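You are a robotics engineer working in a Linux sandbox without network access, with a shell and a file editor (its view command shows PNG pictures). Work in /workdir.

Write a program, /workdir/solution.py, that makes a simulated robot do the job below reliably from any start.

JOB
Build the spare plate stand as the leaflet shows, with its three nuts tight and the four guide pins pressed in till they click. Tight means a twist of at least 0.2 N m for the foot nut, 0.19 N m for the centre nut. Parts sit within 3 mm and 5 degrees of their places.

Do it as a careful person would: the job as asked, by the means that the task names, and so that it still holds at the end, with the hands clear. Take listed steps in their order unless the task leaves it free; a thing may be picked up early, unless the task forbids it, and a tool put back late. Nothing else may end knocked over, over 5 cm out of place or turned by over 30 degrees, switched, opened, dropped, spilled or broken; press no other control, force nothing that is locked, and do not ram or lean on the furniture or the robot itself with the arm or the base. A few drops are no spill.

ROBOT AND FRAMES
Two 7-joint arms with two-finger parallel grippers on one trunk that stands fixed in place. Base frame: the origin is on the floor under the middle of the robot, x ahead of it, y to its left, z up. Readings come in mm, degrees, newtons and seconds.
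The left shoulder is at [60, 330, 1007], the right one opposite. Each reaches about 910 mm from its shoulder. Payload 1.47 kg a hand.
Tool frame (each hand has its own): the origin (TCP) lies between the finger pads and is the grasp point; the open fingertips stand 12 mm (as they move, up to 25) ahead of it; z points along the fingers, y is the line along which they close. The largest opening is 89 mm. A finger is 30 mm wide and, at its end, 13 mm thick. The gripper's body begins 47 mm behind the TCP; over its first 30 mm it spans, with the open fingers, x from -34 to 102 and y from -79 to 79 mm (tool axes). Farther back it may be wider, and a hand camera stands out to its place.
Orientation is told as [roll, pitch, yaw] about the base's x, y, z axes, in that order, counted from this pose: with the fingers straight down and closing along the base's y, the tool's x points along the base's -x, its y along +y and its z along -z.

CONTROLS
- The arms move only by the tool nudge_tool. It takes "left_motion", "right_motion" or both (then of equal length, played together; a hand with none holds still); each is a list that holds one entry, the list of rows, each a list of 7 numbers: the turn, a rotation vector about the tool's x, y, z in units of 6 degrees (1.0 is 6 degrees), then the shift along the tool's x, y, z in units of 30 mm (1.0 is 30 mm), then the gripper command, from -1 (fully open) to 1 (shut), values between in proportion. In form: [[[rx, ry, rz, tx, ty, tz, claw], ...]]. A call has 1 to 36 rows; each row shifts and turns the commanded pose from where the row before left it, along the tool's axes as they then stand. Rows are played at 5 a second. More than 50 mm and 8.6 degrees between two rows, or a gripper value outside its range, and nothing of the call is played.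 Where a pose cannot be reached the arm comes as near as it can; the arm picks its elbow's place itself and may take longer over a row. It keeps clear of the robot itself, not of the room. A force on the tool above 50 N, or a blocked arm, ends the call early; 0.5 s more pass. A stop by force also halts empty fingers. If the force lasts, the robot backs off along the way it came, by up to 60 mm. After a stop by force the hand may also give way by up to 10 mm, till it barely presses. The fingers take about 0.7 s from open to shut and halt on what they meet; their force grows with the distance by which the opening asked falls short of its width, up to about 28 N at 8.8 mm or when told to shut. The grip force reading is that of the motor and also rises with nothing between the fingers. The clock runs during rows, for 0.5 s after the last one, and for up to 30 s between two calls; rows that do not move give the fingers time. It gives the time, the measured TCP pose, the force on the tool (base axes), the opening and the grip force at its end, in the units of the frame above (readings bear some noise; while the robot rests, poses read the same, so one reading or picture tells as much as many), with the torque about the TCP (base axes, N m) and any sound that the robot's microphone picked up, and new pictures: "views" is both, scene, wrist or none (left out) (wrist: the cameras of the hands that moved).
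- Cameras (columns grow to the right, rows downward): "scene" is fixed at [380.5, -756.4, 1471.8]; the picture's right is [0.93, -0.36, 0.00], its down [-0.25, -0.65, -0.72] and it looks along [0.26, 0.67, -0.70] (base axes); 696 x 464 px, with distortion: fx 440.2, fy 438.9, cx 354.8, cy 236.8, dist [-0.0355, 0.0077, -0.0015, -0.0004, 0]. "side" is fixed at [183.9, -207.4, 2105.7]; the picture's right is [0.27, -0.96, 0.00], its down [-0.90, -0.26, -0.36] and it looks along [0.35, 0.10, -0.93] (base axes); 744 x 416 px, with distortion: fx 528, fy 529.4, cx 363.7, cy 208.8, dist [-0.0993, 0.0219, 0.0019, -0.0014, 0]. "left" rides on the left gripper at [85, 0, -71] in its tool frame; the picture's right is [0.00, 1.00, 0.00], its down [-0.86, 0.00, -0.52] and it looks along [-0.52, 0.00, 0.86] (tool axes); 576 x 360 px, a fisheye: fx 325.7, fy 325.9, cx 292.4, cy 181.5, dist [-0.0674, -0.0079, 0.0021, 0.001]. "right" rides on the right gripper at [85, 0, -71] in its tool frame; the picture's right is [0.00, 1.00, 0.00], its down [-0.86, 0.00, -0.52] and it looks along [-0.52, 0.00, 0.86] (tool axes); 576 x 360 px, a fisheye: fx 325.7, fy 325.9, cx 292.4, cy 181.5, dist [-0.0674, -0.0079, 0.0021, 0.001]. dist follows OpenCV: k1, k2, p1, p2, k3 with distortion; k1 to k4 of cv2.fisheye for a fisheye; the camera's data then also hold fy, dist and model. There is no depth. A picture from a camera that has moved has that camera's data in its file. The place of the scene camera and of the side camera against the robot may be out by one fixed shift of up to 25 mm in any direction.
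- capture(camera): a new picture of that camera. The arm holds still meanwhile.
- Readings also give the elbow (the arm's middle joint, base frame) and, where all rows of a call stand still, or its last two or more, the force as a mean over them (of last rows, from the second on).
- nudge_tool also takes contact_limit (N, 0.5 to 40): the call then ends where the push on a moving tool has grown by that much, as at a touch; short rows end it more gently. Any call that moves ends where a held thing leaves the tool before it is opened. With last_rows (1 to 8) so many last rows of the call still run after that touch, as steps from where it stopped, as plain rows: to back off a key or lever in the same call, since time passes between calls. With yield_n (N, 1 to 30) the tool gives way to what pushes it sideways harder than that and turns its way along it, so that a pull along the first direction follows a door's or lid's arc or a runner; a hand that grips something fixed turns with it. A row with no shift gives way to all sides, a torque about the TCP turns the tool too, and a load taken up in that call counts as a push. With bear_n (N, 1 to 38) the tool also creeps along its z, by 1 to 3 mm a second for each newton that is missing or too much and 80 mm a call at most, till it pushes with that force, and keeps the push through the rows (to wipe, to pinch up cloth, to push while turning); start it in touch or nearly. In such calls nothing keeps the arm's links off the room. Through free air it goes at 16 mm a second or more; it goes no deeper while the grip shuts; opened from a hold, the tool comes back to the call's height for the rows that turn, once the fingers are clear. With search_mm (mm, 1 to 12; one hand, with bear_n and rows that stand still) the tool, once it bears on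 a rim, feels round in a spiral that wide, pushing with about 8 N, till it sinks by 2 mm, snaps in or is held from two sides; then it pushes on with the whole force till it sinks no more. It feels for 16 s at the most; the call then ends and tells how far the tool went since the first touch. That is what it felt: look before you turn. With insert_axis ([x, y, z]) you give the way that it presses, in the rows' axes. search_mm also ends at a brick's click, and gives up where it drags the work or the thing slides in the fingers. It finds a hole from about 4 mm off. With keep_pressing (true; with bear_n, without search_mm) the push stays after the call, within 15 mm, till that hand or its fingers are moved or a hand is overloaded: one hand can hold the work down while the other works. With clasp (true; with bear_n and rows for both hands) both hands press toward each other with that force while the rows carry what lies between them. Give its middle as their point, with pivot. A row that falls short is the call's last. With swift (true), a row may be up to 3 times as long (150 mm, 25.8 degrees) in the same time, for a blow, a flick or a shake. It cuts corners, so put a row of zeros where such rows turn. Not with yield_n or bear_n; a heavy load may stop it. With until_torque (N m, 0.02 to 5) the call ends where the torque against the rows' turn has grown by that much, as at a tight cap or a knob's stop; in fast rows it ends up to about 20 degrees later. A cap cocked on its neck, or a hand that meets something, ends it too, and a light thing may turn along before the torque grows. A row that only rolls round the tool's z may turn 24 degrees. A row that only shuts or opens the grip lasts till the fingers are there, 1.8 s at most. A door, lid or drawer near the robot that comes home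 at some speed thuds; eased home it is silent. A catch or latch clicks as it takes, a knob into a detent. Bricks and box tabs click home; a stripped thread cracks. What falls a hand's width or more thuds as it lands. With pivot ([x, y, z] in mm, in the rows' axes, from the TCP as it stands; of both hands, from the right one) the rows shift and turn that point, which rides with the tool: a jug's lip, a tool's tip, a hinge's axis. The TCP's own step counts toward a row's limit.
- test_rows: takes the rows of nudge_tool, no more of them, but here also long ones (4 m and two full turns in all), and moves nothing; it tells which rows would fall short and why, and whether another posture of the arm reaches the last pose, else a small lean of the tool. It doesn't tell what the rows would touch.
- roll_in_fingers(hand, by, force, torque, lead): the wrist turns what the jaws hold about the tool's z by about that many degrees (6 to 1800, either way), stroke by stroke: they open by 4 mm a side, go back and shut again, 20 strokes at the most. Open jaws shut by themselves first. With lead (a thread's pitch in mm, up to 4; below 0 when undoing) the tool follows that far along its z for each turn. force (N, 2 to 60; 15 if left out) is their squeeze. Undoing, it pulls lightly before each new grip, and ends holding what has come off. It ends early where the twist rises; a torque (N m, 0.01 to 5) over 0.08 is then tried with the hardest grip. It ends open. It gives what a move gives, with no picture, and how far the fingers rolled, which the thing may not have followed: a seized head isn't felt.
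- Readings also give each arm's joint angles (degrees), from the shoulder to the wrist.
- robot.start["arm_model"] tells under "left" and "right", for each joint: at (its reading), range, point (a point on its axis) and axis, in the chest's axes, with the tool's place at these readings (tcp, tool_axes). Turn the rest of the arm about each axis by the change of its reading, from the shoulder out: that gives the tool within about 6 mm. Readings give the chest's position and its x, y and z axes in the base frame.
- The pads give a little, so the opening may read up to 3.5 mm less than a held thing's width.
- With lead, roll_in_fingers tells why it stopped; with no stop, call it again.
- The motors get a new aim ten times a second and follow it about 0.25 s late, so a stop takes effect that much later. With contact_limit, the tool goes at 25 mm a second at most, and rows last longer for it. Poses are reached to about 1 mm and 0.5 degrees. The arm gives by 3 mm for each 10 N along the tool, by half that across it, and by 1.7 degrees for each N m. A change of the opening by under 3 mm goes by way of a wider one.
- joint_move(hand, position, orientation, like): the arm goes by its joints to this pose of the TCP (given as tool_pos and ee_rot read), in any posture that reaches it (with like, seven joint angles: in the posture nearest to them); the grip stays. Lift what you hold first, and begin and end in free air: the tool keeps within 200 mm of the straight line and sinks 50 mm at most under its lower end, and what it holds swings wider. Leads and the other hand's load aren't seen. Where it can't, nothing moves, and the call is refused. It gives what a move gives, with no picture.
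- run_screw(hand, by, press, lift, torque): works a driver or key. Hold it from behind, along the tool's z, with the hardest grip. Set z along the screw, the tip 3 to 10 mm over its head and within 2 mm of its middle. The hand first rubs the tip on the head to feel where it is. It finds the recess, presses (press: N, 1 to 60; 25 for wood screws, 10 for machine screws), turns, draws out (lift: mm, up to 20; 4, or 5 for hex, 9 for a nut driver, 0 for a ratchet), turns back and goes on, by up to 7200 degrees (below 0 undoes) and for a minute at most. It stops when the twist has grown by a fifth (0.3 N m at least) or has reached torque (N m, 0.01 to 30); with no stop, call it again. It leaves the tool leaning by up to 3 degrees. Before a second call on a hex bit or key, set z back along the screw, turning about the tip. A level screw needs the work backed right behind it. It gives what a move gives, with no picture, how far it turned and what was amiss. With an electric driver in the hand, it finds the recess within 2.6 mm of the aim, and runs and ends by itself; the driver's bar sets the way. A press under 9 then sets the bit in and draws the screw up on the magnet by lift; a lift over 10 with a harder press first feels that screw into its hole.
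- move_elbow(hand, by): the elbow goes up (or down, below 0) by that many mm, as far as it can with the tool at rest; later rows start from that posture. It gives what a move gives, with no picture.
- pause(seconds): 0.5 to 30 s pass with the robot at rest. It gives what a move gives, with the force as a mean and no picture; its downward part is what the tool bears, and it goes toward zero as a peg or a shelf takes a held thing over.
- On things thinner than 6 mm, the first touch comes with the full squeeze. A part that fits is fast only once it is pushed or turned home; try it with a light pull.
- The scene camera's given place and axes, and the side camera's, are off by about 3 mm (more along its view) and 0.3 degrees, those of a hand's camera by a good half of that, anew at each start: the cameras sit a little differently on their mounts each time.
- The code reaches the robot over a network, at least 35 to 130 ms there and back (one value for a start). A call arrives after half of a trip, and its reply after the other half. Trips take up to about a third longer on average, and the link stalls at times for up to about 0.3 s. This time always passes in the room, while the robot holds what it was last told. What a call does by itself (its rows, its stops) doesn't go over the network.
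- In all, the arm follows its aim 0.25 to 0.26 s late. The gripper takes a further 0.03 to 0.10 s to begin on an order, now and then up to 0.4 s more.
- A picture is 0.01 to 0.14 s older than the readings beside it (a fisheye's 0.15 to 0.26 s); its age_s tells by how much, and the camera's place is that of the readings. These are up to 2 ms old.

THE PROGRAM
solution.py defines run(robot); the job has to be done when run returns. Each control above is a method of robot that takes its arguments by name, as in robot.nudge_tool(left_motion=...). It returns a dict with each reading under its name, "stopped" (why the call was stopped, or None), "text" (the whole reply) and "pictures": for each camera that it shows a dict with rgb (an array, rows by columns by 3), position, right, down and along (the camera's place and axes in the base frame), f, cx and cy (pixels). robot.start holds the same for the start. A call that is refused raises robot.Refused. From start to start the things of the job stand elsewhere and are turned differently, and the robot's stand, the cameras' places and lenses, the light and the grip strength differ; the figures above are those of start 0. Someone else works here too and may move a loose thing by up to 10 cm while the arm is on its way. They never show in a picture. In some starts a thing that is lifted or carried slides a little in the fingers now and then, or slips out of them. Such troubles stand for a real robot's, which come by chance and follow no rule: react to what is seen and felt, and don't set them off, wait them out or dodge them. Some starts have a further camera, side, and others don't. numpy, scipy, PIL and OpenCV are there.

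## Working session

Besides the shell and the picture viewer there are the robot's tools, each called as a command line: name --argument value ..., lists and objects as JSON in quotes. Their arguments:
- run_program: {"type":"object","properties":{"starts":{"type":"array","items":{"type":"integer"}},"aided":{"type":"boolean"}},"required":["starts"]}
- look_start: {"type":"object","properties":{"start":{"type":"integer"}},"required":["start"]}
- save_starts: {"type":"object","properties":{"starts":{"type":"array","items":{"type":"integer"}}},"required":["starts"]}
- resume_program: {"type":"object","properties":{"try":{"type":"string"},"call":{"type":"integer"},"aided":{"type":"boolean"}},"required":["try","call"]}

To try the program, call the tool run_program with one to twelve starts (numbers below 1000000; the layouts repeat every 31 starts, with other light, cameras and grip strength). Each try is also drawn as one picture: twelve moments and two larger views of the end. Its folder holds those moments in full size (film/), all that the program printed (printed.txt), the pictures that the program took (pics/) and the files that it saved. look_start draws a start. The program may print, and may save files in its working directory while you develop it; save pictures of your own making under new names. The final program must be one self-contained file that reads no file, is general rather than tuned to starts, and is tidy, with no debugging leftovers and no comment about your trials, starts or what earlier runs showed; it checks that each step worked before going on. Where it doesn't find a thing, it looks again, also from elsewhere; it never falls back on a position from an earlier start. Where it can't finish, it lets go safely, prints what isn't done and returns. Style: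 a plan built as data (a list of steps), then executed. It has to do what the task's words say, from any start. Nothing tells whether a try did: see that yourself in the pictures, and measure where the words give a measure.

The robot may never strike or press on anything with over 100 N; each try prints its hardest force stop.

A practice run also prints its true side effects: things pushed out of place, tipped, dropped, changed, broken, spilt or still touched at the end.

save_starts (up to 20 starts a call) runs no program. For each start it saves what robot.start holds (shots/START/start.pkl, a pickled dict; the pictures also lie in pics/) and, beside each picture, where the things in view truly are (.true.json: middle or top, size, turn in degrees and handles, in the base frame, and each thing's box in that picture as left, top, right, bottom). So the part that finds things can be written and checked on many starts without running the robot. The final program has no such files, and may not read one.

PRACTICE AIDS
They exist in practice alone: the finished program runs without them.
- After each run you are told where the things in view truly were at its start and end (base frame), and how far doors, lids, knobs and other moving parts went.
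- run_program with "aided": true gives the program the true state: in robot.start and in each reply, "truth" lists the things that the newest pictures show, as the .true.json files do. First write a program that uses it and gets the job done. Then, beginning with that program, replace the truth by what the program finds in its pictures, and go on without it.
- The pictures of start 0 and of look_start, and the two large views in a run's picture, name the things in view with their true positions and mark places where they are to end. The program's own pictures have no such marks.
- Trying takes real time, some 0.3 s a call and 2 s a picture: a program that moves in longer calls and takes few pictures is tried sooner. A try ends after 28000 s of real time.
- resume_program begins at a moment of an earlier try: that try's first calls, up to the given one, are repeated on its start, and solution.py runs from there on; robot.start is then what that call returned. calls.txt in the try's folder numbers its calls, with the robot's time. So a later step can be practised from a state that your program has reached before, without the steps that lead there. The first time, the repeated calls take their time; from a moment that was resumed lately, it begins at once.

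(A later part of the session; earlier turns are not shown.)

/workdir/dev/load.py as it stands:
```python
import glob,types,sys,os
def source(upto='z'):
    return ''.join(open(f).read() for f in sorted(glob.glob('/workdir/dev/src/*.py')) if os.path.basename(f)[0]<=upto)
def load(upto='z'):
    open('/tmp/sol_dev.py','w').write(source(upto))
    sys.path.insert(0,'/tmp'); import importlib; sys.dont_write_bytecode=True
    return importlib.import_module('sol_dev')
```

```bash
cd /workdir; cat dev/src/c_vision.py; cat dev/mk.py; cat dev/debug.py
```

```text
# ---------------------------------------------------------------- pictures

# Log colour against the table's: red over green, blue over green, brightness.
PALETTE = (("table", 0.0, 0.0, -0.1), ("table", 0.02, 0.0, -0.7), ("metal", 0.23, 0.06, 0.1), ("dark", 0.2, 0.13, -0.65),
           ("blue", -0.2, 0.5, -0.3), ("red", 1.2, -0.1, -0.9), ("orange", 0.62, -0.8, 0.0), ("wood", 0.47, -0.25, 0.0))
UNKNOWN = len(PALETTE)
# How many pixels from its expected place an edge is looked for, round by round.
CLOSE, WIDE = (6, 4, 3, 2, 2), (12, 8, 5, 3, 2, 2)


def has_colour(labels, colours):
    return np.array([entry[0] in colours for entry in PALETTE] + [False])[labels]


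class View:
    """One picture of a hand camera, with the solids of the hand that may stand in its way."""

    def __init__(self, picture, fingers, mount, offset=0.0):
        axes = np.array([picture["right"], picture["down"], picture["along"]], float).T
        self.given = frame(np.add(picture["position"], offset))
        self.given[:3, :3] = Rotation.from_matrix(axes).as_matrix()
        self.focal, self.middle = np.array([picture["f"], picture["fy"]]), np.array([picture["cx"], picture["cy"]])
        self.lens = np.append(np.array(picture["dist"])[::-1], 1)
        self.fingers, self.mount = fingers, mount
        self.image = np.sqrt(np.asarray(picture["rgb"], np.float32) + 4)
        self.size = np.array(self.image.shape[1::-1])
        self.labels = self.classify(picture["rgb"])
        self.labels[~self.holds(np.indices(self.size).T, 0)] = UNKNOWN
        self.labels[self.covered_by(fingers)] = UNKNOWN

    @property
    def pose(self):
        return self.given @ self.mount

    @staticmethod
    def classify(rgb):
        red, green, blue = cv2.split(np.log(cv2.GaussianBlur(np.asarray(rgb, np.float32), (0, 0), 0.7) + 4))
        colour = np.stack([red - green, blue - green, green], -1)
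        table = (np.abs(colour[..., 0] + 0.22) < 0.11) & (np.abs(colour[..., 1] + 0.14) < 0.12) & (green > 4)
        colour -= np.median(colour[table], axis=0) if table.sum() > 500 else (-0.2, -0.14, 4.9)
        return np.argmin([norm((colour - entry[1:]) * (1, 1, 0.25), axis=-1) for entry in PALETTE], axis=0).astype(np.uint8)

    def project(self, points):
        pose = self.pose
        seen = (points - pose[:3, 3]) @ pose[:3, :3]
        radius = np.hypot(seen[..., 0], seen[..., 1]) + 1e-9
        angle = np.minimum(np.arctan2(radius, seen[..., 2]), 1.4)
        return seen[..., :2] * (angle * np.polyval(self.lens, angle ** 2) / radius)[..., None] * self.focal + self.middle

    def holds(self, pixels, border=4):
        return ((pixels > border) & (pixels < self.size - 1 - border)).all(axis=-1) & (norm(pixels - self.middle, axis=-1) < 310)

    def covered_by(self, solids, margin=2):
        covered = np.zeros_like(self.labels)
        for solid in solids:
            cv2.fillConvexPoly(covered, cv2.convexHull(np.round(self.project(solid.rims(15)[:, 0])).astype(np.int32)), 1)
        return cv2.dilate(covered, np.ones((2 * margin + 1,) * 2, np.uint8)) > 0

    def overlap(self, kind, pose, region):
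        """How well a thing at a pose covers the pixels of its colours within a region of the picture, from 0 to 1."""
        covered = self.covered_by(kind.solids.at(pose), 0) & (self.labels != UNKNOWN)
        coloured = has_colour(self.labels, kind.colours) & (region | covered)
        return (covered & coloured).sum() / max((covered | coloured).sum(), 1)

    def shows(self, points, solids):
        """For each point, whether it is in the picture and hidden by neither the fingers nor the solids."""
        return self.holds(self.project(points)) & ~(solids + self.fingers).hides(self.pose[:3, 3], points)

    def sample(self, pixels):
        return cv2.remap(self.image, pixels.astype(np.float32), None, cv2.INTER_CUBIC, borderMode=cv2.BORDER_REPLICATE)

    def find_edges(self, pixels, normals, reach):
        """For each pixel, the offset along its normal to the nearest clear edge, and that edge's contrast."""
        offsets = np.arange(-reach - 1.5, reach + 1.6, 0.5)
        line = pixels[:, None] + offsets[:, None] * normals[:, None]
        sideways = normals[:, None, ::-1] * (1, -1)
        profile = sum(self.sample(line + side * sideways) for side in (-1, 0, 1)) / 3
        slope = norm(profile[:, 4:] - profile[:, :-4], axis=2)
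        before, here, after = slope[:, :-2], slope[:, 1:-1], slope[:, 2:]
        peaks = np.where((here >= before) & (here > after), here, 0)
        best = np.argmax(np.minimum(peaks, 2.5) * np.exp(-(offsets[3:-3] / reach) ** 2), axis=1)
        before, here, after, contrast = (a[np.arange(len(best)), best] for a in (before, here, after, peaks))
        return offsets[3:-3][best] + np.clip(0.25 * (after - before) / (2 * here - before - after + 1e-6), -0.5, 0.5), contrast


def outline(kind, pose, view, others):
    """The points of a thing's edges that a view shows, and their directions, in the thing's frame."""
    eye = apply(inv(pose), view.pose[:3, 3])
    places, one, two = kind.edges.transpose(1, 0, 2)
    rows = [(places, np.cross(one, two), one + two)]
    for solid in kind.solids:
        seen_from, (radius, _, half) = solid.local([eye])[0, 0], solid.halves[0]
        distance = norm(seen_from[:2])
        if solid.rounds[0] and distance > 2 * radius:
            for side in (1, -1):
                facing = solid.poses[0] @ frame(yaw=heading(seen_from) + side * math.degrees(math.acos(radius / distance)))
                line = apply(facing, [(radius, 0, along) for along in np.arange(1 - half, half, 2)])
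                rows.append((line, *(np.tile(facing[:3, axis], (len(line), 1)) for axis in (2, 0))))
    places, directions, outward = (np.concatenate(column) for column in zip(*rows))
    keep = view.shows(apply(pose, places + (0.3 + kind.bevel) * outward), kind.solids.at(pose) + others)
    keep &= kind.faint.distance(places) > 0
    return places[keep], directions[keep]


def align(kind, views, others, place, freedom, reaches):
    """Finds the amounts for which the thing's edges, set out by place(amounts), meet those in the views.

    Returns the amounts and the share of the expected edge points that the views confirm.
    """
    freedom = np.array(freedom, float)
    amounts, support = np.zeros(len(freedom)), 0.0
    for reach in reaches:
        pose, sightings = place(amounts), []
        for view in views:
            points, directions = outline(kind, pose, view, others)
            if len(points):
                pixels = view.project(apply(pose, points))
                normals = (view.project(apply(pose, points + directions)) - pixels)[:, ::-1] * (1, -1)
                normals /= norm(normals, axis=1, keepdims=True) + 1e-9
                offsets, contrast = view.find_edges(pixels, normals, reach)
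                sightings.append((view, points, normals, (pixels * normals).sum(axis=1) + offsets, contrast))
        if sum(len(s[1]) for s in sightings) < 12:
            return amounts, 0.0
        contrast = np.concatenate([s[4] for s in sightings])

        def errors(trial):
            pose = place(trial)
            return np.concatenate([(view.project(apply(pose, points)) * normals).sum(axis=1) - edge
                                   for view, points, normals, edge, _ in sightings])

        error = errors(amounts)
        slopes = np.array([(errors(amounts + step) - error) * 100 for step in np.diag(freedom) / 100]).T
        change = np.zeros(len(freedom))
        for _ in range(6):
            weight = np.clip(contrast - 0.2, 0, 1) / (1 + ((error + slopes @ change) / (0.3 * reach)) ** 2)
            change = -np.linalg.solve(slopes.T @ (weight[:, None] * slopes) + 4 * np.eye(len(freedom)),
                                      slopes.T @ (weight * error) + 4 * amounts / (freedom + 1e-9))
        amounts = amounts + change * freedom
        support = np.mean((np.abs(error + slopes @ change) < 1.2) & (contrast > 0.35))
    return amounts, support


def refine(kind, pose, views, others, freedom, reaches, pivot=None):
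    """Fits a thing's pose to the views. Freedom is how far it may shift and turn in the pivot's frame."""
    pivot = frame(pose[:3, 3], heading(pose[:3, 0])) if pivot is None else pivot
    inside = inv(pivot) @ pose

    def place(amounts):
        return pivot @ twist(amounts) @ inside

    amounts, support = align(kind, views, others, place, freedom, reaches)
    return place(amounts), support


def calibrate(pose, views, others):
    """Finds how a camera really sits on its hand from its views of the base. Returns that and the base's pose."""
    def place(amounts):
        for view in views:
            view.mount = twist(amounts[3:])
        return pose @ frame((amounts[0], amounts[1], 0), amounts[2])

    amounts, support = align(BASE, views, others, place, (10, 10, 3, 2, 2, 2, 0.2, 0.2, 0.2), CLOSE)
    return twist(amounts[3:]), place(amounts), support


class Chart:
    """What the views show over a region of the table, on level planes, with known things left out."""
    CELL = 2.0

    def __init__(self, views, xs, ys):
        self.views, self.labels = views, [view.labels.copy() for view in views]
        xs, ys = (low + self.CELL * np.arange(4 * int((high - low) / self.CELL / 4)) for low, high in (xs, ys))
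        self.grid = np.stack(np.meshgrid(xs, ys, [0.0]), -1)[:, :, 0]
        self.pixels = {}

    def leave_out(self, thing):
        for view, labels in zip(self.views, self.labels):
            labels[view.covered_by(thing.solids) & has_colour(labels, ("table", *thing.kind.colours))] = UNKNOWN

    def level(self, height):
        """The label that each view gives to each cell of a plane."""
        if height not in self.pixels:
            sparse = cv2.resize(self.grid, None, fx=0.25, fy=0.25) + (0, 0, TABLE + height)
            self.pixels[height] = [cv2.resize(view.project(sparse).astype(np.float32), None, fx=4, fy=4) for view in self.views]
        return np.array([cv2.remap(labels, pixels, None, cv2.INTER_NEAREST, borderValue=UNKNOWN)
                         for labels, pixels in zip(self.labels, self.pixels[height])])

    def share(self, height, colours):
        """For each cell, the share of the views with one of the colours there, and whether any view shows it."""
        labels = self.level(height)
        known = (labels != UNKNOWN).sum(axis=0)
        wanted = has_colour(labels, colours).sum(axis=0)
        return (wanted / np.maximum(known, 1)).astype(np.float32), known > 0

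    def candidates(self, kind, lift, count=3):
        """How well and at which poses a thing, lifted that far off the table, best matches the colours."""
        half = int(kind.radius / self.CELL) + 7
        cells = np.stack(np.meshgrid(*2 * [np.arange(-half, half + 1) * self.CELL], [0.0]), -1).reshape(-1, 3)
        tops = np.zeros(len(cells))
        for height in np.arange(2, kind.height + 1, 2):
            tops[kind.solids.distance(cells + (0, 0, height - 1)) < 0] = height
        filled = (kind.holes.distance(cells + np.outer(tops - 1, (0, 0, 1))) > 0).reshape(2 * half + 1, -1)
        tops, layers = tops.reshape(filled.shape), []
        for height in np.unique(tops[tops > 0]):
            face, above = np.uint8(tops == height), np.uint8(tops >= height)
            if face.sum() > 0.12 * (tops > 0).sum():
                own, known = self.share(lift + height, kind.colours)
                table = np.minimum(2 * self.share(lift + height, ("table",))[0], 1)
                ring = cv2.dilate(face, np.ones((9, 9))) > cv2.dilate(above, np.ones((3, 3)))
                layers += [(face * filled, np.where(known, own, 0.45), 1.0), (ring, np.where(known, table, 0.5), 0.7)]
        best, best_yaw = np.zeros(self.grid.shape[:2], np.float32), np.zeros(self.grid.shape[:2])
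        for yaw in [0.0] if kind.is_round else np.arange(0, 360 / kind.turns, min(12, 200 / half)):
            turn, score = cv2.getRotationMatrix2D((half, half), -float(yaw), 1), 0
            for mask, values, weight in layers:
                mask = cv2.warpAffine(mask.astype(np.float32), turn, mask.shape)
                score = score + weight * cv2.filter2D(values, -1, mask / mask.sum(), borderType=cv2.BORDER_CONSTANT)
            score = score / sum(layer[2] for layer in layers)
            best_yaw[score > best], best = yaw, np.maximum(best, score)
        for _ in range(count):
            cell = np.unravel_index(best.argmax(), best.shape)
            pose = frame(self.grid[cell] + (0, 0, TABLE + lift), best_yaw[cell])
            for flip in (0, 180) if kind.turns == 1 else (0,):
                yield best[cell] - 0.05 * bool(flip), turned(pose, apply(pose, cells[tops.ravel() > 0].mean(axis=0)), flip)
            best[norm(self.grid - self.grid[cell], axis=-1) < max(0.6 * half * self.CELL, 14)] = 0
# usage: mk.py [final] | [from=RUN:STEP] [last=N] [exp=file] [quiet]
import sys,pickle,base64,zlib
sys.path.insert(0,'/workdir/dev')
from load import source
a=dict(x.split('=') if '=' in x else (x,1) for x in sys.argv[1:])
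s=source()
if 'final' not in a:
    first,state,call=0,'',0
    if 'from' in a:
        run,step=a['from'].split(':'); step=step if step=='end' else int(step)
        call,d=pickle.load(open(f'/workdir/runs/{run}/states.pkl','rb'))[step]; first=int(a.get('first',0 if step=='end' else step))
        if 'forget' in a:
            i=[n for n,p,l in d['things']].index(a['forget']); d['things'].pop(i); d['seated']={k:v-(v>i) for k,v in d['seated'].items()}; d['last'][a['forget']]=__import__('numpy').array(eval(a['at'])+(740.,))
        call=int(a.get('call',call)); d['arm']=a.get('arm',d['arm'])
        state=base64.b64encode(zlib.compress(pickle.dumps(d))).decode(); print('resume',run,'call',call)
    s+=f"\n\nSKIP=[{a.get('skip','')}]\nFIRST,LAST,CALL0,STATE,VERBOSE={first},{a.get('last')},{call},'{state}',{'quiet' not in a}\n"+open('/workdir/dev/debug.py').read()
    if 'exp' in a: s+=open(a['exp']).read()
open('/workdir/solution.py','w').write(s); compile(s,'solution.py','exec')


# ======== dev only
import pickle, time, base64, zlib, traceback, sys
np.set_printoptions(precision=2, suppress=True, linewidth=200)
LOG = []
DEV = dict(calls=CALL0, job=None, t=0, truth={})
def note(*a):
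    print(f"  [{DEV['calls']} {DEV['t']:.0f}]", *[np.round(x, 2) if isinstance(x, (float, np.ndarray)) else x for x in a], flush=True)
def six(P):
    return np.r_[P[:3, 3], Rotation.from_matrix(P[:3, :3]).as_euler('xyz', degrees=True)]
class Spy:
    def __init__(s, robot): s.r = robot; s.start = robot.start; s.Refused = robot.Refused
    def __getattr__(s, name):
        def call(**k):
            r = getattr(s.r, name)(**k); DEV['calls'] += 1; DEV['t'] = r.get('time', DEV['t']) or DEV['t']
            h = 'left' if 'left_motion' in k else 'right' if 'right_motion' in k else k.get('hand') or (DEV['job'].arm.hand if DEV['job'].arm else 'left')
            if name == 'capture':
                DEV['pic'] = r['pictures'][k['camera']]; DEV['truth'] = r.get('truth')
            else:
                extra = [l[:160] for l in r['text'].split('\n') if l and not l.startswith(('left_', 'right_', 'time', 'chest', 'left joints', 'right joints', 'stopped in', 'stops so far'))]
                opts = {a: b for a, b in k.items() if 'motion' not in a and a not in ('hand', 'like', 'position', 'orientation')}
                n = len(k[h + '_motion'][0]) if name == 'nudge_tool' else ''
                msg = f"{name[:5]} {h[0]}{n} {opts or ''} {r[h + '_tool_pos']} {r[h + '_ee_rot']} F{r[h + '_ft_force']} T{r[h + '_torque']} w{r[h + '_gripper_width']} {r[h + '_finger_force']} J{[round(j) for j in r[h + '_joint angles'][:3]]} {(r['stopped'] or '').replace('stopped in ', 'STOP ').replace(' hand', '').replace('the force on the tool changed by as much as was asked', 'contact').replace('; the commanded pose is now the measured one', '')[:170]} {extra or ''}"
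                CALLS.write(f"{DEV['calls']} {DEV['t']} {msg}\n"); CALLS.flush()
            return r
        return call
CALLS = open('trace.txt', 'w')
_print = print
def print(*a, **k):
    k.pop('flush', None); _print(*a, **k, file=CALLS); CALLS.flush()
    if not (a and str(a[0]).startswith('  [')): _print(*a, **k)
_look = Arm.look
def look(self):
    v = _look(self); j = DEV['job']
    LOG.append(dict(call=DEV['calls'], hand=self.hand, pic=DEV['pic'], pose=self.pose, width=self.width, mount=self.mount, offset=self.offset, truth=DEV['truth'], by=sys._getframe(1).f_code.co_name,
                    things=[(t.kind.name, t.pose.copy(), t.loose, t is j.load) for t in j.bench.things]))
    return v
Arm.look = look
_refine = refine
def refine(kind, pose, views, *a, **k):
    P, s = _refine(kind, pose, views, *a, **k)
    who = sys._getframe(1).f_code.co_name; who2 = sys._getframe(2).f_code.co_name
    if who2 not in ('discover', 'best_match') and who != 'track_stand' and who != 'see_load' and who2 != 'see_load':
        ref = k.get('pivot', frame(pose[:3, 3])); ref = frame(pose[:3, 3]) @ np.block([[ref[:3, :3], np.zeros((3, 1))], [np.zeros((1, 3)), np.ones((1, 1))]])
        note('fit', who2, who, kind.name, six(P), 'change', six(inv(ref) @ P @ inv(pose) @ ref), 'sup', float(s))
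        if LOG: LOG[-1].setdefault('fits', []).append((kind.name, pose.copy(), P.copy(), s, who))
    return P, s
_see = Job.see_load
def see_load(self, view):
    guess = self.arm.pose @ inv(self.usual_grasp); ref = frame(guess[:3, 3], tool_angles(self.arm.pose)[0]); s = -1.0
    try:
        return _see(self, view)
    finally:
        P = self.load.pose; s = DEV['support']
        tr = [(t['centre'], t['yaw'], t['tilt']) for t in DEV['truth'] or [] if t['name'].split()[-1] == self.load.kind.name.split()[-1] and norm(np.array(t['centre']) - apply(P, (0, 0, self.load.kind.height / 2))) < 45]
        note('load', self.load.kind.name, 'change', six(inv(ref) @ P @ inv(guess) @ ref), 'sup', float(s), 'mid', apply(P, (0, 0, self.load.kind.height / 2)), *tr)
        LOG[-1].setdefault('fits', []).append((self.load.kind.name, guess.copy(), P.copy(), s, 'load'))
Job.see_load = see_load
_plan_move = plan_move
def plan_move(*a, **k):
    t = time.process_time(); m = _plan_move(*a, **k)
    if m: note('plan', m.purpose, m.hand, m.thing.kind.name, six(m.thing.pose), 'lean', tool_angles(m.grip.pose)[1], 'cost', float(m.cost), 'goal', m.goal[:3, 3], 'cpu', time.process_time() - t)
    return m
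_discover = Bench.discover
def discover(self, views, kinds, *a, **k):
    t = time.process_time(); found = _discover(self, views, kinds, *a, **k)
    note('discover', sys._getframe(1).f_code.co_name, len(views), [k.name for k in kinds] if len(kinds) < 5 else '', '->', *[f'{f.kind.name} {six(f.pose).round(0)}' for f in found if len(kinds) < 5], 'cpu', time.process_time() - t)
    return found
Bench.discover = discover
KINDS = {k.name: k for k in globals().values() if isinstance(k, Kind)}
def seats(): return list({id(d): d for st in FULL_PLAN for d in st[2:] if isinstance(d, Seat)}.values())
def freeze(job):
    b = job.bench
    return dict(things=[(t.kind.name, t.pose, t.loose) for t in b.things], room=(b.room.poses, b.room.halves, b.room.rounds), xs=b.xs, ys=b.ys,
                seated={(s.kind.name, s.place): b.things.index(t) for s, t in job.seated.items() if t in b.things}, arm=job.arm and job.arm.hand,
                arms={h: (a.opening, a.mount, a.offset) for h, a in job.arms.items()}, fast=[(s.kind.name, s.place) for s in job.fast], last={k.name: v for k, v in b.last_seen.items()})
def thaw(job, d):
    b = job.bench; b.things = [Thing(KINDS[n], p, l) for n, p, l in d['things']]; b.room = Solids(*d['room']); b.xs, b.ys = d['xs'], d['ys']
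    job.seated = {s: b.things[d['seated'][s.kind.name, s.place]] for s in seats() if (s.kind.name, s.place) in d['seated']}
    job.arm = job.arms.get(d['arm'], job.arm); job.fast = {s for s in seats() if (s.kind.name, s.place) in d.get('fast', [])}; b.last_seen = {KINDS[k]: v for k, v in d.get('last', {}).items()}
    for h, a in job.arms.items(): a.opening, a.mount, a.offset = d['arms'][h]
FULL_PLAN = list(PLAN); STATES = {}
def wrapped(i, title, action):
    def f(job, *d):
        print(f"STEP {i} call {DEV['calls']} t {DEV['t']:.0f} real {time.time() - T0:.0f} {title}", flush=True) if VERBOSE else note(f'STEP {i} {title}')
        STATES.setdefault(i, (DEV['calls'], freeze(job))); pickle.dump(STATES, open('states.pkl', 'wb'))
        action(job, *d)
        if i == 1:
            for t in job.bench.things: note(t.kind.name, six(t.pose))
            note('mounts', *[np.r_[six(a.mount), a.offset] for a in job.arms.values()])
    return f
PLAN = [(st[0], wrapped(i, st[0], st[1]), *st[2:]) for i, st in enumerate(PLAN) if i not in SKIP and FIRST <= i < (LAST or 99)]
_init = Job.__init__
def init(self, robot):
    _init(self, robot); DEV['job'] = self
    if STATE: thaw(self, pickle.loads(zlib.decompress(base64.b64decode(STATE))))
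Job.__init__ = init
_run = run
def run(robot):
    global T0
    T0 = time.time()
    try:
        (EXPERIMENT if 'EXPERIMENT' in globals() else _run)(Spy(robot))
    except Exception:
        print(traceback.format_exc()[-500:])
    print(f"END call {DEV['calls']} t {DEV['t']:.0f} real {time.time() - T0:.0f} cpu {time.process_time():.0f}")
    try: STATES['end'] = (DEV['calls'], freeze(DEV['job'])); pickle.dump(STATES, open('states.pkl', 'wb'))
    except Exception: pass
    for e in LOG: e['pic'] = dict(e['pic'], rgb=cv2.imencode('.png', np.asarray(e['pic']['rgb'], np.uint8))[1])
    pickle.dump(LOG, open('views.pkl', 'wb'))
```

```bash
cd /workdir; cat dev/x8.py; grep -n -v "^[0-9]" runs/029_start14/trace.txt | cut -c1-210 | grep -v "fit \|stand \|height" | tail -60; cat dev/off.py
```

```text
def mess(job, kind, pitch, roll, leans=None):
    keep = GRIPS[kind]
    if leans: GRIPS[kind] = [g for g in keep if leans[0] <= tool_angles(g.pose)[1] <= leans[1]]
    try:
        for _ in range(3):
            job.search()
            moves = [plan_staging(job.bench, t, lambda: True) for t in job.bench.all(kind, True)]
            m = min(filter(None, moves), key=lambda m: m.cost)
            if job.approach(m): break
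    finally: GRIPS[kind] = keep
    job.take(m); arm = job.arm
    top = raised(m.goal, 120) @ job.grasp; job.travel(top)
    c = frame(apply(top @ inv(job.grasp), (0, 0, kind.height / 2)), tool_angles(top)[0])
    P = c @ frame(pitch=pitch, roll=roll) @ inv(c) @ top
    riding = PALM + fingers(60 if kind.height < 50 else 89) + kind.solids.at(inv(job.grasp))
    P = raised(P, TABLE + 4 - riding.at(P).skin(8)[:, 2].min())
    arm.go(raised(P, top[2, 3] - P[2, 3] + 10)); arm.go(P); arm.grip(60 if kind.height < 50 else 89); arm.wait(1)
    arm.go(raised(arm.pose, 120)); t = job.load; job.load = None; job.bench.forget(t)

def truth_of(kind):
    return [(t['centre'], t['yaw'], t['tilt']) for t in DEV['truth'] or [] if t['name'].split()[-1] == kind.name.split()[-1] and t['name'][0] in (kind.name[0], 's', 'n')]
def right_all(job, kind, check=True):
    for _ in range(10):
        job.search()
        fallen = [t for t in job.bench.all(kind, True) if t.kind.becomes]
        if not fallen:
            if not check: return
            t = min(job.bench.all(kind, True), key=lambda t: norm(t.place - job.arm.pose[:3, 3]))
            job.move = can_lift(job.bench, t)
            if job.approach(job.move): job.withdraw(); return
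            continue
        m = plan_move(job.bench, fallen, frame(), 0)
        if not m: raise Trouble('no plan')
        job.carry_out(m); print('   after', m.purpose, m.thing.kind.name, truth_of(kind))
def flip_test(job, kind):
    t = min(job.bench.all(kind), key=lambda t: t.place[0]); keep = Bench.turn_over
    Bench.turn_over = lambda *a: False
    t.kind = OTHER_WAY_UP[kind]
    try: right_all(job, kind, False)
    finally: Bench.turn_over = keep
    right_all(job, kind); print('   END', truth_of(kind))
def pin_test(job):
    mess(job, PIN, 35, 0); job.search()
    for t in job.bench.all(PIN):
        if t.kind is LYING_PIN:
            keep = SKEW_GRIPS[LYING_PIN]; SKEW_GRIPS[LYING_PIN] = [g for g in keep if g.width > 45]
            m = plan_twist(job.bench, t); SKEW_GRIPS[LYING_PIN] = keep
            print('   twist', six(t.pose), tool_angles(t.pose @ m.held)); job.carry_out(m); print('   after twist', truth_of(PIN))
    right_all(job, PIN)
def column_test(job):
    mess(job, COLUMN, 0, -48); job.fit(COLUMN_SEAT)
def EXPERIMENT(robot):
    job = Job(robot)
    for st in PLAN[:2]: st[1](job)
    for i, (f, *a) in enumerate(((flip_test, FOOT_NUT), (flip_test, CENTRE_NUT), (pin_test,), (column_test,))):
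        note('STEP', 30 + i, f.__name__)
        try: f(job, *a)
        except Trouble as e:
            print('TROUBLE', f.__name__, e); job.recover()
    job.park()
1:  [0 0] STEP 0 find the base
6:  [6 10] discover measure_room 2 ['leaflet'] -> leaflet [ 787. -366.  740.    0.    0.   89.] cpu 5.41
7:  [6 10] discover find_base 2 ['base'] -> base [535. -75. 740.   0.   0.  90.] cpu 2.55
8:  [6 10] STEP 1 find the parts
38:  [48 85] discover survey 13  -> cpu 13.95
39:  [48 85] leaflet [ 786.87 -366.45  740.      0.      0.     88.6 ]
40:  [48 85] leaflet's board [ 786.87 -366.45  740.      0.      0.    -91.4 ]
41:  [48 85] base [530.23 -74.5  740.     0.     0.    89.89]
42:  [48 85] column [734.44  86.46 740.     0.     0.   175.58]
43:  [48 85] carrier [ 494.84 -323.79  751.71    0.02    0.1    94.97]
44:  [48 85] slide [574.54 202.14 740.     0.     0.   107.98]
45:  [48 85] parts holder [ 530.49 -479.23  740.      0.      0.      0.02]
46:  [48 85] rail [679.51 339.42 740.     0.     0.   177.88]
47:  [48 85] rail [431.42 143.42 740.     0.     0.   105.55]
48:  [48 85] foot nut [ 598.7 -305.9  740.     0.     0.     0. ]
49:  [48 85] foot nut [791.77 196.3  740.     0.     0.     0.  ]
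50:  [48 85] guide pin [ 438.92 -199.16  740.      0.      0.      0.  ]
51:  [48 85] guide pin [ 608.07 -467.5   740.      0.      0.      0.  ]
52:  [48 85] guide pin [ 612.39 -377.41  740.      0.      0.      0.  ]
53:  [48 85] guide pin [ 456.58 -538.87  740.      0.      0.      0.  ]
54:  [48 85] centre nut [523.31 102.16 740.     0.     0.     0.  ]
55:  [48 85] mounts [ 0.    0.14  1.3  -0.31  0.08  0.34  0.    0.    0.  ] [ 0.16 -1.02 -1.66 -0.11 -0.05 -0.2   0.61  0.13  0.  ]
56:  [48 85] STEP 30 flip_test
57:  [48 85] plan tip right foot nut upside down [ 598.7 -305.9  740.     0.     0.     0. ] lean 65.0 cost 10.79 goal [451.53  -6.47 753.5 ] cpu 43.39
74:  [65 147] load foot nut upside down change [ 0.06  0.16  0.49  0.   -0.02  0.02] sup 0.83 mid [443.88  -5.23 796.54]
82:   after tip foot nut on its edge [([443.0, -9.0, 754.0], -90.0, 90), ([791.0, 197.0, 748.0], -79.0, 0)]
83:TROUBLE flip_test no plan
87:  [75 195] STEP 31 flip_test
88:TROUBLE flip_test no plan
90:  [76 226] STEP 32 pin_test
121:  [109 292] discover examine 3 ['guide pin'] -> guide pin lying down [435.  22. 757.   0.   1. 133.] cpu 3.01
122:   twist [435.46  21.54 757.26   0.09   1.38 133.07] [-91.94  -1.04   0.92]
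128:   after twist [([456.0, -539.0, 759.0], -127.0, 0), ([608.0, -468.0, 759.0], 89.0, 0), ([435.0, 35.0, 747.0], 44.0, 90), ([612.0, -378.0, 759.0], -98.0, 0)]
138:  [125 321] discover examine 3 ['guide pin'] -> guide pin lying down [435.  35. 740.   0.   0. 135.] cpu 3.22
139:  [125 321] plan tip right guide pin lying down [435.02  35.46 740.     0.     0.   134.6 ] lean -25.0 cost 5.59 goal [445.29  26.   759.3 ] cpu 12.03
156:  [142 363] load guide pin lying down change [ 0.18  0.08 -0.24 -0.01 -0.   -0.03] sup 0.79 mid [438.87  31.45 805.25]
164:   after tip guide pin [([456.0, -539.0, 759.0], -127.0, 0), ([608.0, -468.0, 759.0], 89.0, 0), ([439.0, 29.0, 759.0], -108.0, 0), ([612.0, -378.0, 759.0], -98.0, 0)]
176:  [160 392] STEP 33 column_test
202:  [187 433] confirm column 0.09 0.74 [nan nan  0.]
203:  [187 433] discover examine 3 ['column'] -> column lying flat [ 741.  -41.  740.    0.    0. -121.] cpu 24.14
204:  [187 433] plan tip right column lying flat [ 740.74  -41.4   740.      0.      0.   -120.84] lean 25.0 cost 2.76 goal [786.92 -16.83 809.12] cpu 0.47
219:TROUBLE column_test the right arm falls short of where it should go
225:  [207 491] load column lying flat change [ 0.13 -0.27 -0.16 -0.06  0.01  0.15] sup 0.82 mid [742.36 -40.81 812.66]
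236:END call 217 t 508 real 1042 cpu 743
import sys,pickle,time,os; sys.path.insert(0,'/workdir/dev')
from load import source
exec(source())
np.set_printoptions(precision=1,suppress=True,linewidth=190)
KINDS={k.name:k for k in list(globals().values()) if isinstance(k,Kind)}
def six(P): return np.r_[P[:3,3],Rotation.from_matrix(P[:3,:3]).as_euler('xyz',degrees=True)]
def state(run,step):
    d=pickle.load(open(f'/workdir/runs/{run}/states.pkl','rb'))[step][1]; b=Bench()
    b.things=[Thing(KINDS[n],p,l) for n,p,l in d['things']]; b.room=Solids(*d['room']); b.xs,b.ys=d['xs'],d['ys']; return b
DEV={}
def note(*a): print(*a)
```

```bash
cd /workdir; sed -n 204,236p runs/029_start14/trace.txt | cut -c1-330; echo; grep -v "^[0-9]" runs/029_start20/trace.txt | cut -c1-250 | grep -v "fit \|stand \|height" | tail -32
```

```text
  [187 433] plan tip right column lying flat [ 740.74  -41.4   740.      0.      0.   -120.84] lean 25.0 cost 2.76 goal [786.92 -16.83 809.12] cpu 0.47
188 463.7 nudge l26  [278.8, 621.2, 1120.6] [0.3, 0.1, -127.4] F[-0.3, 0.0, 1.1] T[-0.02, -0.02, -0.03] w88.6 0.2 J[-47, -21, -5]  
189 470.3 nudge r29  [727.8, -64.7, 825.0] [0.4, 24.8, -120.9] F[-0.7, -0.3, -0.3] T[0.01, -0.03, -0.01] w88.9 0.1 J[161, -62, -125]  
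190 471.4 pause r {'seconds': 0.5} [728.1, -64.5, 825.7] [0.4, 24.9, -120.9] F[0.7, 0.2, 0.3] T[0.0, -0.04, 0.04] w88.9 0.1 J[161, -62, -125]  
  [191 471] fit still_there fit column lying flat [ 740.93  -41.09  740.      0.      0.   -120.64] change [0.19 0.31 0.   0.   0.   0.2 ] sup 0.92
192 473.4 nudge r2 {'contact_limit': 8} [729.5, -61.7, 798.6] [-0.1, 24.8, -120.6] F[0.3, -0.6, -0.2] T[0.0, 0.0, -0.01] w88.9 0.0 J[162, -66, -126]  
193 475.1 nudge r2 {'contact_limit': 8} [727.6, -62.3, 772.0] [-0.2, 25.3, -120.6] F[1.4, -0.3, 0.2] T[-0.01, -0.01, -0.01] w88.9 0.0 J[163, -67, -128]  
194 476.1 pause r {'seconds': 0.5} [727.6, -62.4, 772.4] [-0.2, 25.3, -120.6] F[-0.1, 0.7, 0.0] T[0.01, 0.02, 0.0] w88.9 0.0 J[163, -67, -128]  
  [195 476] fit still_there fit column lying flat [ 741.2   -41.02  740.      0.      0.   -120.68] change [ 0.26  0.07  0.    0.    0.   -0.04] sup 0.89
196 477.2 nudge r1  [727.6, -62.5, 768.8] [-0.1, 24.7, -120.6] F[0.0, -0.3, -0.3] T[-0.01, 0.01, -0.03] w88.9 0.1 J[164, -68, -128]  
197 478.7 nudge r1  [727.7, -62.7, 769.1] [0.4, 24.9, -120.7] F[1.1, -0.6, 0.3] T[0.27, 0.15, -0.08] w81.2 27.8 J[164, -67, -129]  
198 479.8 pause r {'seconds': 0.5} [727.7, -62.8, 769.1] [0.3, 24.9, -120.8] F[-1.5, -0.8, 0.0] T[-0.07, -0.4, -0.05] w80.9 28.0 J[164, -67, -129]  
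  [199 480] fit carry_out take column lying flat [ 741.48  -40.98  739.99    0.23   -0.08 -120.76] change [ 0.1   0.15 -0.01 -0.05  0.07  0.17] sup 0.79
200 481.4 nudge r3  [726.8, -62.6, 794.1] [0.0, 24.9, -120.9] F[-0.3, 0.8, -4.9] T[-0.24, 0.12, 0.02] w80.9 27.5 J[162, -65, -127]  
201 483.6 nudge r21  [724.0, -55.6, 877.6] [0.5, 7.7, -104.1] F[0.0, -0.3, -5.4] T[-0.2, 0.07, 0.02] w81.2 27.6 J[175, -78, -94]  ['right hand out of reach, approached as far as the arm can: row 7 (row 7: joint 1 at its end (1 is at the shoulder); short by 5.0 mm and 3.0 degrees)']
TROUBLE column_test the right arm falls short of where it should go
202 484.4 nudge r1  [723.9, -55.8, 875.7] [0.5, 7.7, -104.1] F[0.7, -0.6, -5.2] T[-0.22, 0.03, -0.02] w81.2 27.6 J[175, -78, -94]  
203 485.2 nudge r1  [724.1, -55.9, 876.0] [0.5, 7.7, -104.1] F[0.1, -0.2, -4.9] T[-0.2, 0.05, 0.05] w81.2 27.8 J[175, -78, -94]  
204 486.9 nudge r2  [723.3, -55.6, 890.3] [0.6, 7.9, -104.1] F[0.4, 0.2, -4.7] T[-0.18, 0.02, 0.0] w81.2 27.8 J[175, -77, -94]  
205 489.7 nudge r7  [729.0, -62.9, 813.8] [-0.1, 24.7, -121.1] F[-0.7, 0.5, -5.2] T[-0.18, 0.12, 0.03] w81.2 27.8 J[154, -88, -93]  
206 490.7 pause r {'seconds': 0.5} [728.9, -62.7, 813.9] [-0.1, 24.7, -121.1] F[0.8, -0.3, -5.0] T[-0.16, 0.09, -0.03] w81.2 27.5 J[154, -88, -93]  
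  [207 491] load column lying flat change [ 0.13 -0.27 -0.16 -0.06  0.01  0.15] sup 0.82 mid [742.36 -40.81 812.66]
208 492.5 nudge r2 {'contact_limit': 8} [726.8, -62.0, 790.4] [0.8, 25.1, -120.6] F[0.0, 0.1, -4.5] T[-0.19, 0.08, 0.01] w81.2 27.0 J[154, -89, -95]  
209 493.6 nudge r1 {'contact_limit': 8} [728.7, -62.9, 778.4] [0.0, 25.1, -121.1] F[0.9, -0.3, -4.7] T[-0.2, 0.1, -0.01] w81.2 27.6 J[154, -90, -95]  
210 495.3 nudge r4 {'contact_limit': 4} [728.7, -63.6, 769.1] [0.3, 25.0, -120.9] F[1.4, 0.6, -3.3] T[-0.06, -0.08, 0.02] w81.2 27.6 J[154, -91, -96] STOP row 4 (right): contact; the commanded pose now lies on the row's line, as far along as the tool got 
211 496.0 nudge r1  [728.8, -63.7, 769.2] [0.3, 25.0, -120.9] F[-0.8, -0.8, -2.2] T[0.2, 0.2, 0.12] w81.2 27.7 J[154, -91, -96]  
212 497.0 nudge r1  [728.9, -63.8, 768.5] [0.4, 24.5, -120.9] F[-0.5, -0.6, 0.0] T[0.0, 0.0, -0.01] w88.8 0.1 J[154, -91, -96]  
213 498.2 nudge r3  [727.9, -63.4, 826.3] [0.4, 24.5, -120.9] F[0.2, 0.3, 0.4] T[-0.02, 0.0, 0.01] w88.8 0.1 J[154, -86, -93]  
214 499.2 pause r {'seconds': 0.5} [727.9, -63.0, 826.2] [0.4, 24.5, -120.9] F[-0.5, 1.1, -0.2] T[0.02, -0.06, 0.01] w88.8 0.2 J[154, -86, -93]  
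  [215 499] fit still_there fit column lying flat [ 742.32  -41.79  739.99    0.23   -0.08 -120.81] change [ 0.85 -0.81  0.   -0.    0.   -0.05] sup 0.93
216 505.9 nudge r29  [279.1, -621.9, 1119.4] [-0.4, -0.1, 127.3] F[0.5, 0.6, 1.7] T[-0.03, 0.0, -0.01] w88.8 0.1 J[56, -71, -45]  
217 507.6 move_ r {'by': 150} [279.2, -621.6, 1119.7] [-0.2, 0.0, 127.4] F[1.1, -0.1, 0.2] T[0.02, 0.05, -0.01] w88.8 0.0 J[0, -29, -38]  
END call 217 t 508 real 1042 cpu 743

   after tip foot nut on its edge [([442.0, 95.0, 754.0], -180.0, 90), ([670.0, 55.0, 748.0], 121.0, 0)]
  [131 288] plan tip right foot nut on its edge [441.86  95.53 740.     0.     0.   -89.68] lean -25.0 cost 4.02 goal [450.3  81.2 754. ] cpu 7.51
  [147 318] load foot nut on its edge change [-0.03 -0.01 -0.63 -0.01  3.97  0.  ] sup 0.87 mid [443.28  89.42 796.04]
   after tip foot nut [([441.0, 91.0, 748.0], -120.0, 0), ([670.0, 55.0, 748.0], 121.0, 0)]
   END [([441.0, 91.0, 748.0], -120.0, 0), ([670.0, 55.0, 748.0], 121.0, 0)]
  [165 349] STEP 31 flip_test
TROUBLE flip_test no plan
  [166 380] STEP 32 pin_test
  [198 443] discover examine 3 ['guide pin'] -> cpu 5.19
  [205 457] discover search 2 ['guide pin'] -> cpu 9.33
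  [209 471] discover search 3 ['guide pin'] -> cpu 9.4
  [214 491] discover search 4 ['guide pin'] -> cpu 10.26
  [218 506] discover search 5 ['guide pin'] -> cpu 10.57
  [221 519] discover search 6 ['guide pin'] -> cpu 11.39
  [224 534] discover search 7 ['guide pin'] -> guide pin lying down [ 433.   -4.  740.    0.    0. -159.] cpu 11.02
  [234 558] discover examine 3 ['guide pin'] -> guide pin lying down [ 433.   -3.  740.    0.    0. -170.] cpu 3.13
   twist [ 432.67   -3.14  740.      0.      0.   -169.79] [145.21   0.     0.  ]
   after twist [([433.0, -3.0, 747.0], 100.0, 90), ([629.0, -349.0, 759.0], 63.0, 0), ([610.0, -428.0, 759.0], 118.0, 0), ([457.0, -451.0, 759.0], -145.0, 0)]
  [254 592] discover examine 3 ['guide pin'] -> guide pin lying down [427.  -8. 740.   0.   0. -35.] cpu 3.21
  [254 592] plan tip left guide pin lying down [427.14  -7.98 740.     0.     0.   -34.87] lean -25.0 cost 4.4 goal [440.8   13.29 759.3 ] cpu 3.69
  [270 621] load guide pin lying down change [-0.19  0.08  0.63 -0.01  1.6  -0.03] sup 0.95 mid [438.31   8.66 805.35]
   after tip guide pin [([437.0, 7.0, 759.0], 164.0, 180), ([629.0, -349.0, 759.0], 63.0, 0), ([610.0, -428.0, 759.0], 118.0, 0), ([457.0, -451.0, 759.0], -145.0, 0)]
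  [286 641] STEP 33 column_test
  [315 685] confirm column 0.12 0.33 [nan  0. nan]
  [315 685] discover examine 3 ['column'] -> cpu 26.13
  [323 721] discover search 2 ['column'] -> column [802.  82. 740.   0.   0. 173.] cpu 21.59
  [332 755] confirm column 0.08 0.49 [ nan  nan 0.01]
  [332 755] discover examine 3 ['column'] -> column [802.  82. 740.   0.   0. 173.] cpu 19.79
  [348 796] load column change [ 0.57  0.06 -0.24  0.03 -0.11 -0.03] sup 0.87 mid [530.7  -73.16 865.07] ([531.0, -73.0, 865.0], -90.0, 0)
  [351 799] load column change [ 0.63  0.03 -0.98  0.05 -0.06 -0.04] sup 0.88 mid [530.83 -74.85 851.51] ([531.0, -75.0, 852.0], -90.0, 0)
  [360 810] confirm column 0.96 0.58 [0.57]
END call 361 t 816 real 1196 cpu 714
```

```bash
cd /workdir; grep "^[0-9]* [0-9.]* [a-z_]* r" runs/029_start14/trace.txt | tail -50 | head -22 | sed 's/F\[.*J\[/J[/' | cut -c1-200; cat dev/p1.py
```

```text
119 314.7 move_ r {'by': 150} [408.1, -1.9, 953.6] [-0.1, 30.9, -136.6] J[8, -16, 37]  ['right hand out of reach, approached as far as the arm can: row 1']
120 315.8 pause r {'seconds': 0.5} [408.1, -1.9, 953.6] [-0.1, 30.9, -136.6] J[8, -16, 37]  
122 318.6 nudge r10  [459.8, 13.3, 954.1] [0.1, 12.1, 162.9] J[-16, 17, 66]  
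123 319.6 move_ r {'by': 150} [460.3, 13.1, 954.1] [0.1, 12.2, 162.9] J[-9, 14, 58]  ['right hand out of reach, approached as far as the arm can: row 1']
124 320.7 pause r {'seconds': 0.5} [460.3, 13.0, 954.0] [0.1, 12.2, 162.9] J[-10, 14, 58]  
126 341.8 nudge r25  [429.4, 41.2, 830.3] [-0.1, -25.1, -45.4] J[3, 42, 63]  
127 343.3 move_ r {'by': 150} [429.9, 40.8, 830.9] [0.0, -25.0, -45.5] J[35, 25, 22]  ['right hand out of reach, approached as far as the arm can: row 1']
128 344.3 pause r {'seconds': 0.5} [429.7, 41.0, 831.0] [0.0, -25.0, -45.5] J[36, 25, 20]  
130 346.4 nudge r2 {'contact_limit': 8} [427.5, 42.0, 801.6] [0.0, -25.0, -45.5] J[37, 28, 19]  
131 348.1 nudge r2 {'contact_limit': 8} [427.0, 42.8, 774.7] [0.0, -25.0, -45.5] J[38, 31, 18]  
132 349.1 pause r {'seconds': 0.5} [426.8, 42.7, 774.8] [0.0, -25.0, -45.5] J[38, 31, 18]  
134 350.1 nudge r1  [427.9, 42.3, 771.4] [0.0, -25.0, -45.5] J[38, 32, 18]  
135 351.1 nudge r1  [427.9, 42.3, 771.4] [0.0, -25.0, -45.5] J[38, 32, 18]  
136 352.2 pause r {'seconds': 0.5} [427.9, 42.4, 771.5] [0.0, -25.0, -45.5] J[38, 32, 18]  
138 353.6 nudge r3  [426.6, 41.6, 796.0] [0.0, -25.0, -45.5] J[37, 29, 19]  
139 359.9 nudge r27  [416.7, 43.0, 813.8] [0.2, 65.2, 150.5] J[128, 69, -67]  
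140 361.6 move_ r {'by': 150} [417.3, 44.0, 814.1] [0.3, 65.2, 150.3] J[93, 38, -27]  ['right hand out of reach, approached as far as the arm can: row 1']
141 362.7 pause r {'seconds': 0.5} [416.9, 43.7, 814.0] [0.3, 65.2, 150.4] J[93, 38, -28]  
143 364.5 nudge r2 {'contact_limit': 8} [417.8, 42.1, 789.5] [0.3, 65.2, 150.3] J[92, 42, -27]  
144 365.6 nudge r1 {'contact_limit': 8} [417.7, 40.9, 775.9] [0.3, 65.2, 150.4] J[92, 44, -27]  
145 366.9 nudge r4 {'contact_limit': 4} [417.8, 41.2, 769.4] [-0.9, 65.1, 149.3] J[92, 44, -26] STOP row 4 (right): contact; the commanded pose now lies on the row's line, as far along as the tool got
146 367.9 nudge r1  [417.8, 41.1, 769.4] [-0.9, 65.1, 149.3] J[92, 44, -26]  
UPTO='f'; exec(open('/workdir/dev/pt.py').read())
SE=[(COLUMN,(0,0,13),21),(FOOT_NUT,(78,0,19),15),(FOOT_NUT,(-78,0,19),15),(SLIDE,(0,0,94),55),(CARRIER,(0,0,162),23),(CENTRE_NUT,(0,0,172),13),(RAIL,(0,31.5,172),7),(RAIL,(0,-31.5,172),7)]+[(PIN,(x,y,164),8) for x,y in corners(62,50)]
for s in map(int,sys.argv[1:]):
    b=bench_of(s); B=b.all(BASE)[0].pose; t0=time.time(); out=''
    for k,o,e in SE:
        goal=B@frame(o); tag=f' {k.name[:3]}:'
        if k is FOOT_NUT and o[0]>0:
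            def arc():
                return min((st.first-st.last if st else 0) for st in (plan_strokes(b,k,B@frame((x,0,19))) for x in (78,-78)))
            if arc()<50:
                m=plan_clearing(b,apply(B,[(78,0,19),(-78,0,19)]),lambda:arc()>=50); out+=f'({arc():.0f} '+(f'{m.thing.kind.name} {m.cost:.0f} {m.goal[:2,3]-B[:2,3]}' if m else 'NONE')+')'
                if m: m.thing.pose=m.goal
        for it in range(5 if k is CARRIER else 0):
            m=next(filter(None,(plan_fetching(b,t) for kk in (CENTRE_NUT,RAIL,PIN) for t in b.all(kk,True))),None)
            if not m: break
            t=m.thing; out+=f' FETCH {m.purpose} {t.kind.name}{t.place[:2]}>{m.goal[:2,3]} {m.hand[0]}{tool_angles(m.grip.pose)[1]:.0f}/{m.cost:.0f}'
            t.pose=m.goal if m.purpose=='stage' else t.pose@frame(yaw=wrap(2*tool_angles(m.grip.pose)[0])/2)
        for it in range(4):
            m=plan_move(b,b.all(k,True),goal,e+20)
            if not m: t=b.all(k,True)[0]; out+=tag+'NONE'; break
            t=m.thing; pit=tool_angles(m.grip.pose)[1]
            if m.purpose!='fit' or abs(pit)>33 or m.cost>8: out+=f'{tag}{m.hand[0]}{pit:.0f}'+('x' if m.grip.width>75 else '')+f'/{m.cost:.0f}'
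            if m.purpose=='fit': break
            out+='>'+m.purpose+' '+t.kind.name+str(m.goal[:2,3])+'>'
            t.pose=m.goal if m.purpose=='stage' else t.pose@frame(yaw=wrap(2*tool_angles(m.grip.pose)[0])/2)
        t.pose=goal; t.loose=False
        if 'nut' in k.name:
            st=plan_strokes(b,k,t.pose,t); out+='[NONE]' if not st else f"[{st.hand[0]}{tool_angles(st.grip.pose)[1]:.0f} {st.first-st.last:.0f}]"
    print(s,out,f'{time.time()-t0:.0f}s',flush=True)
```

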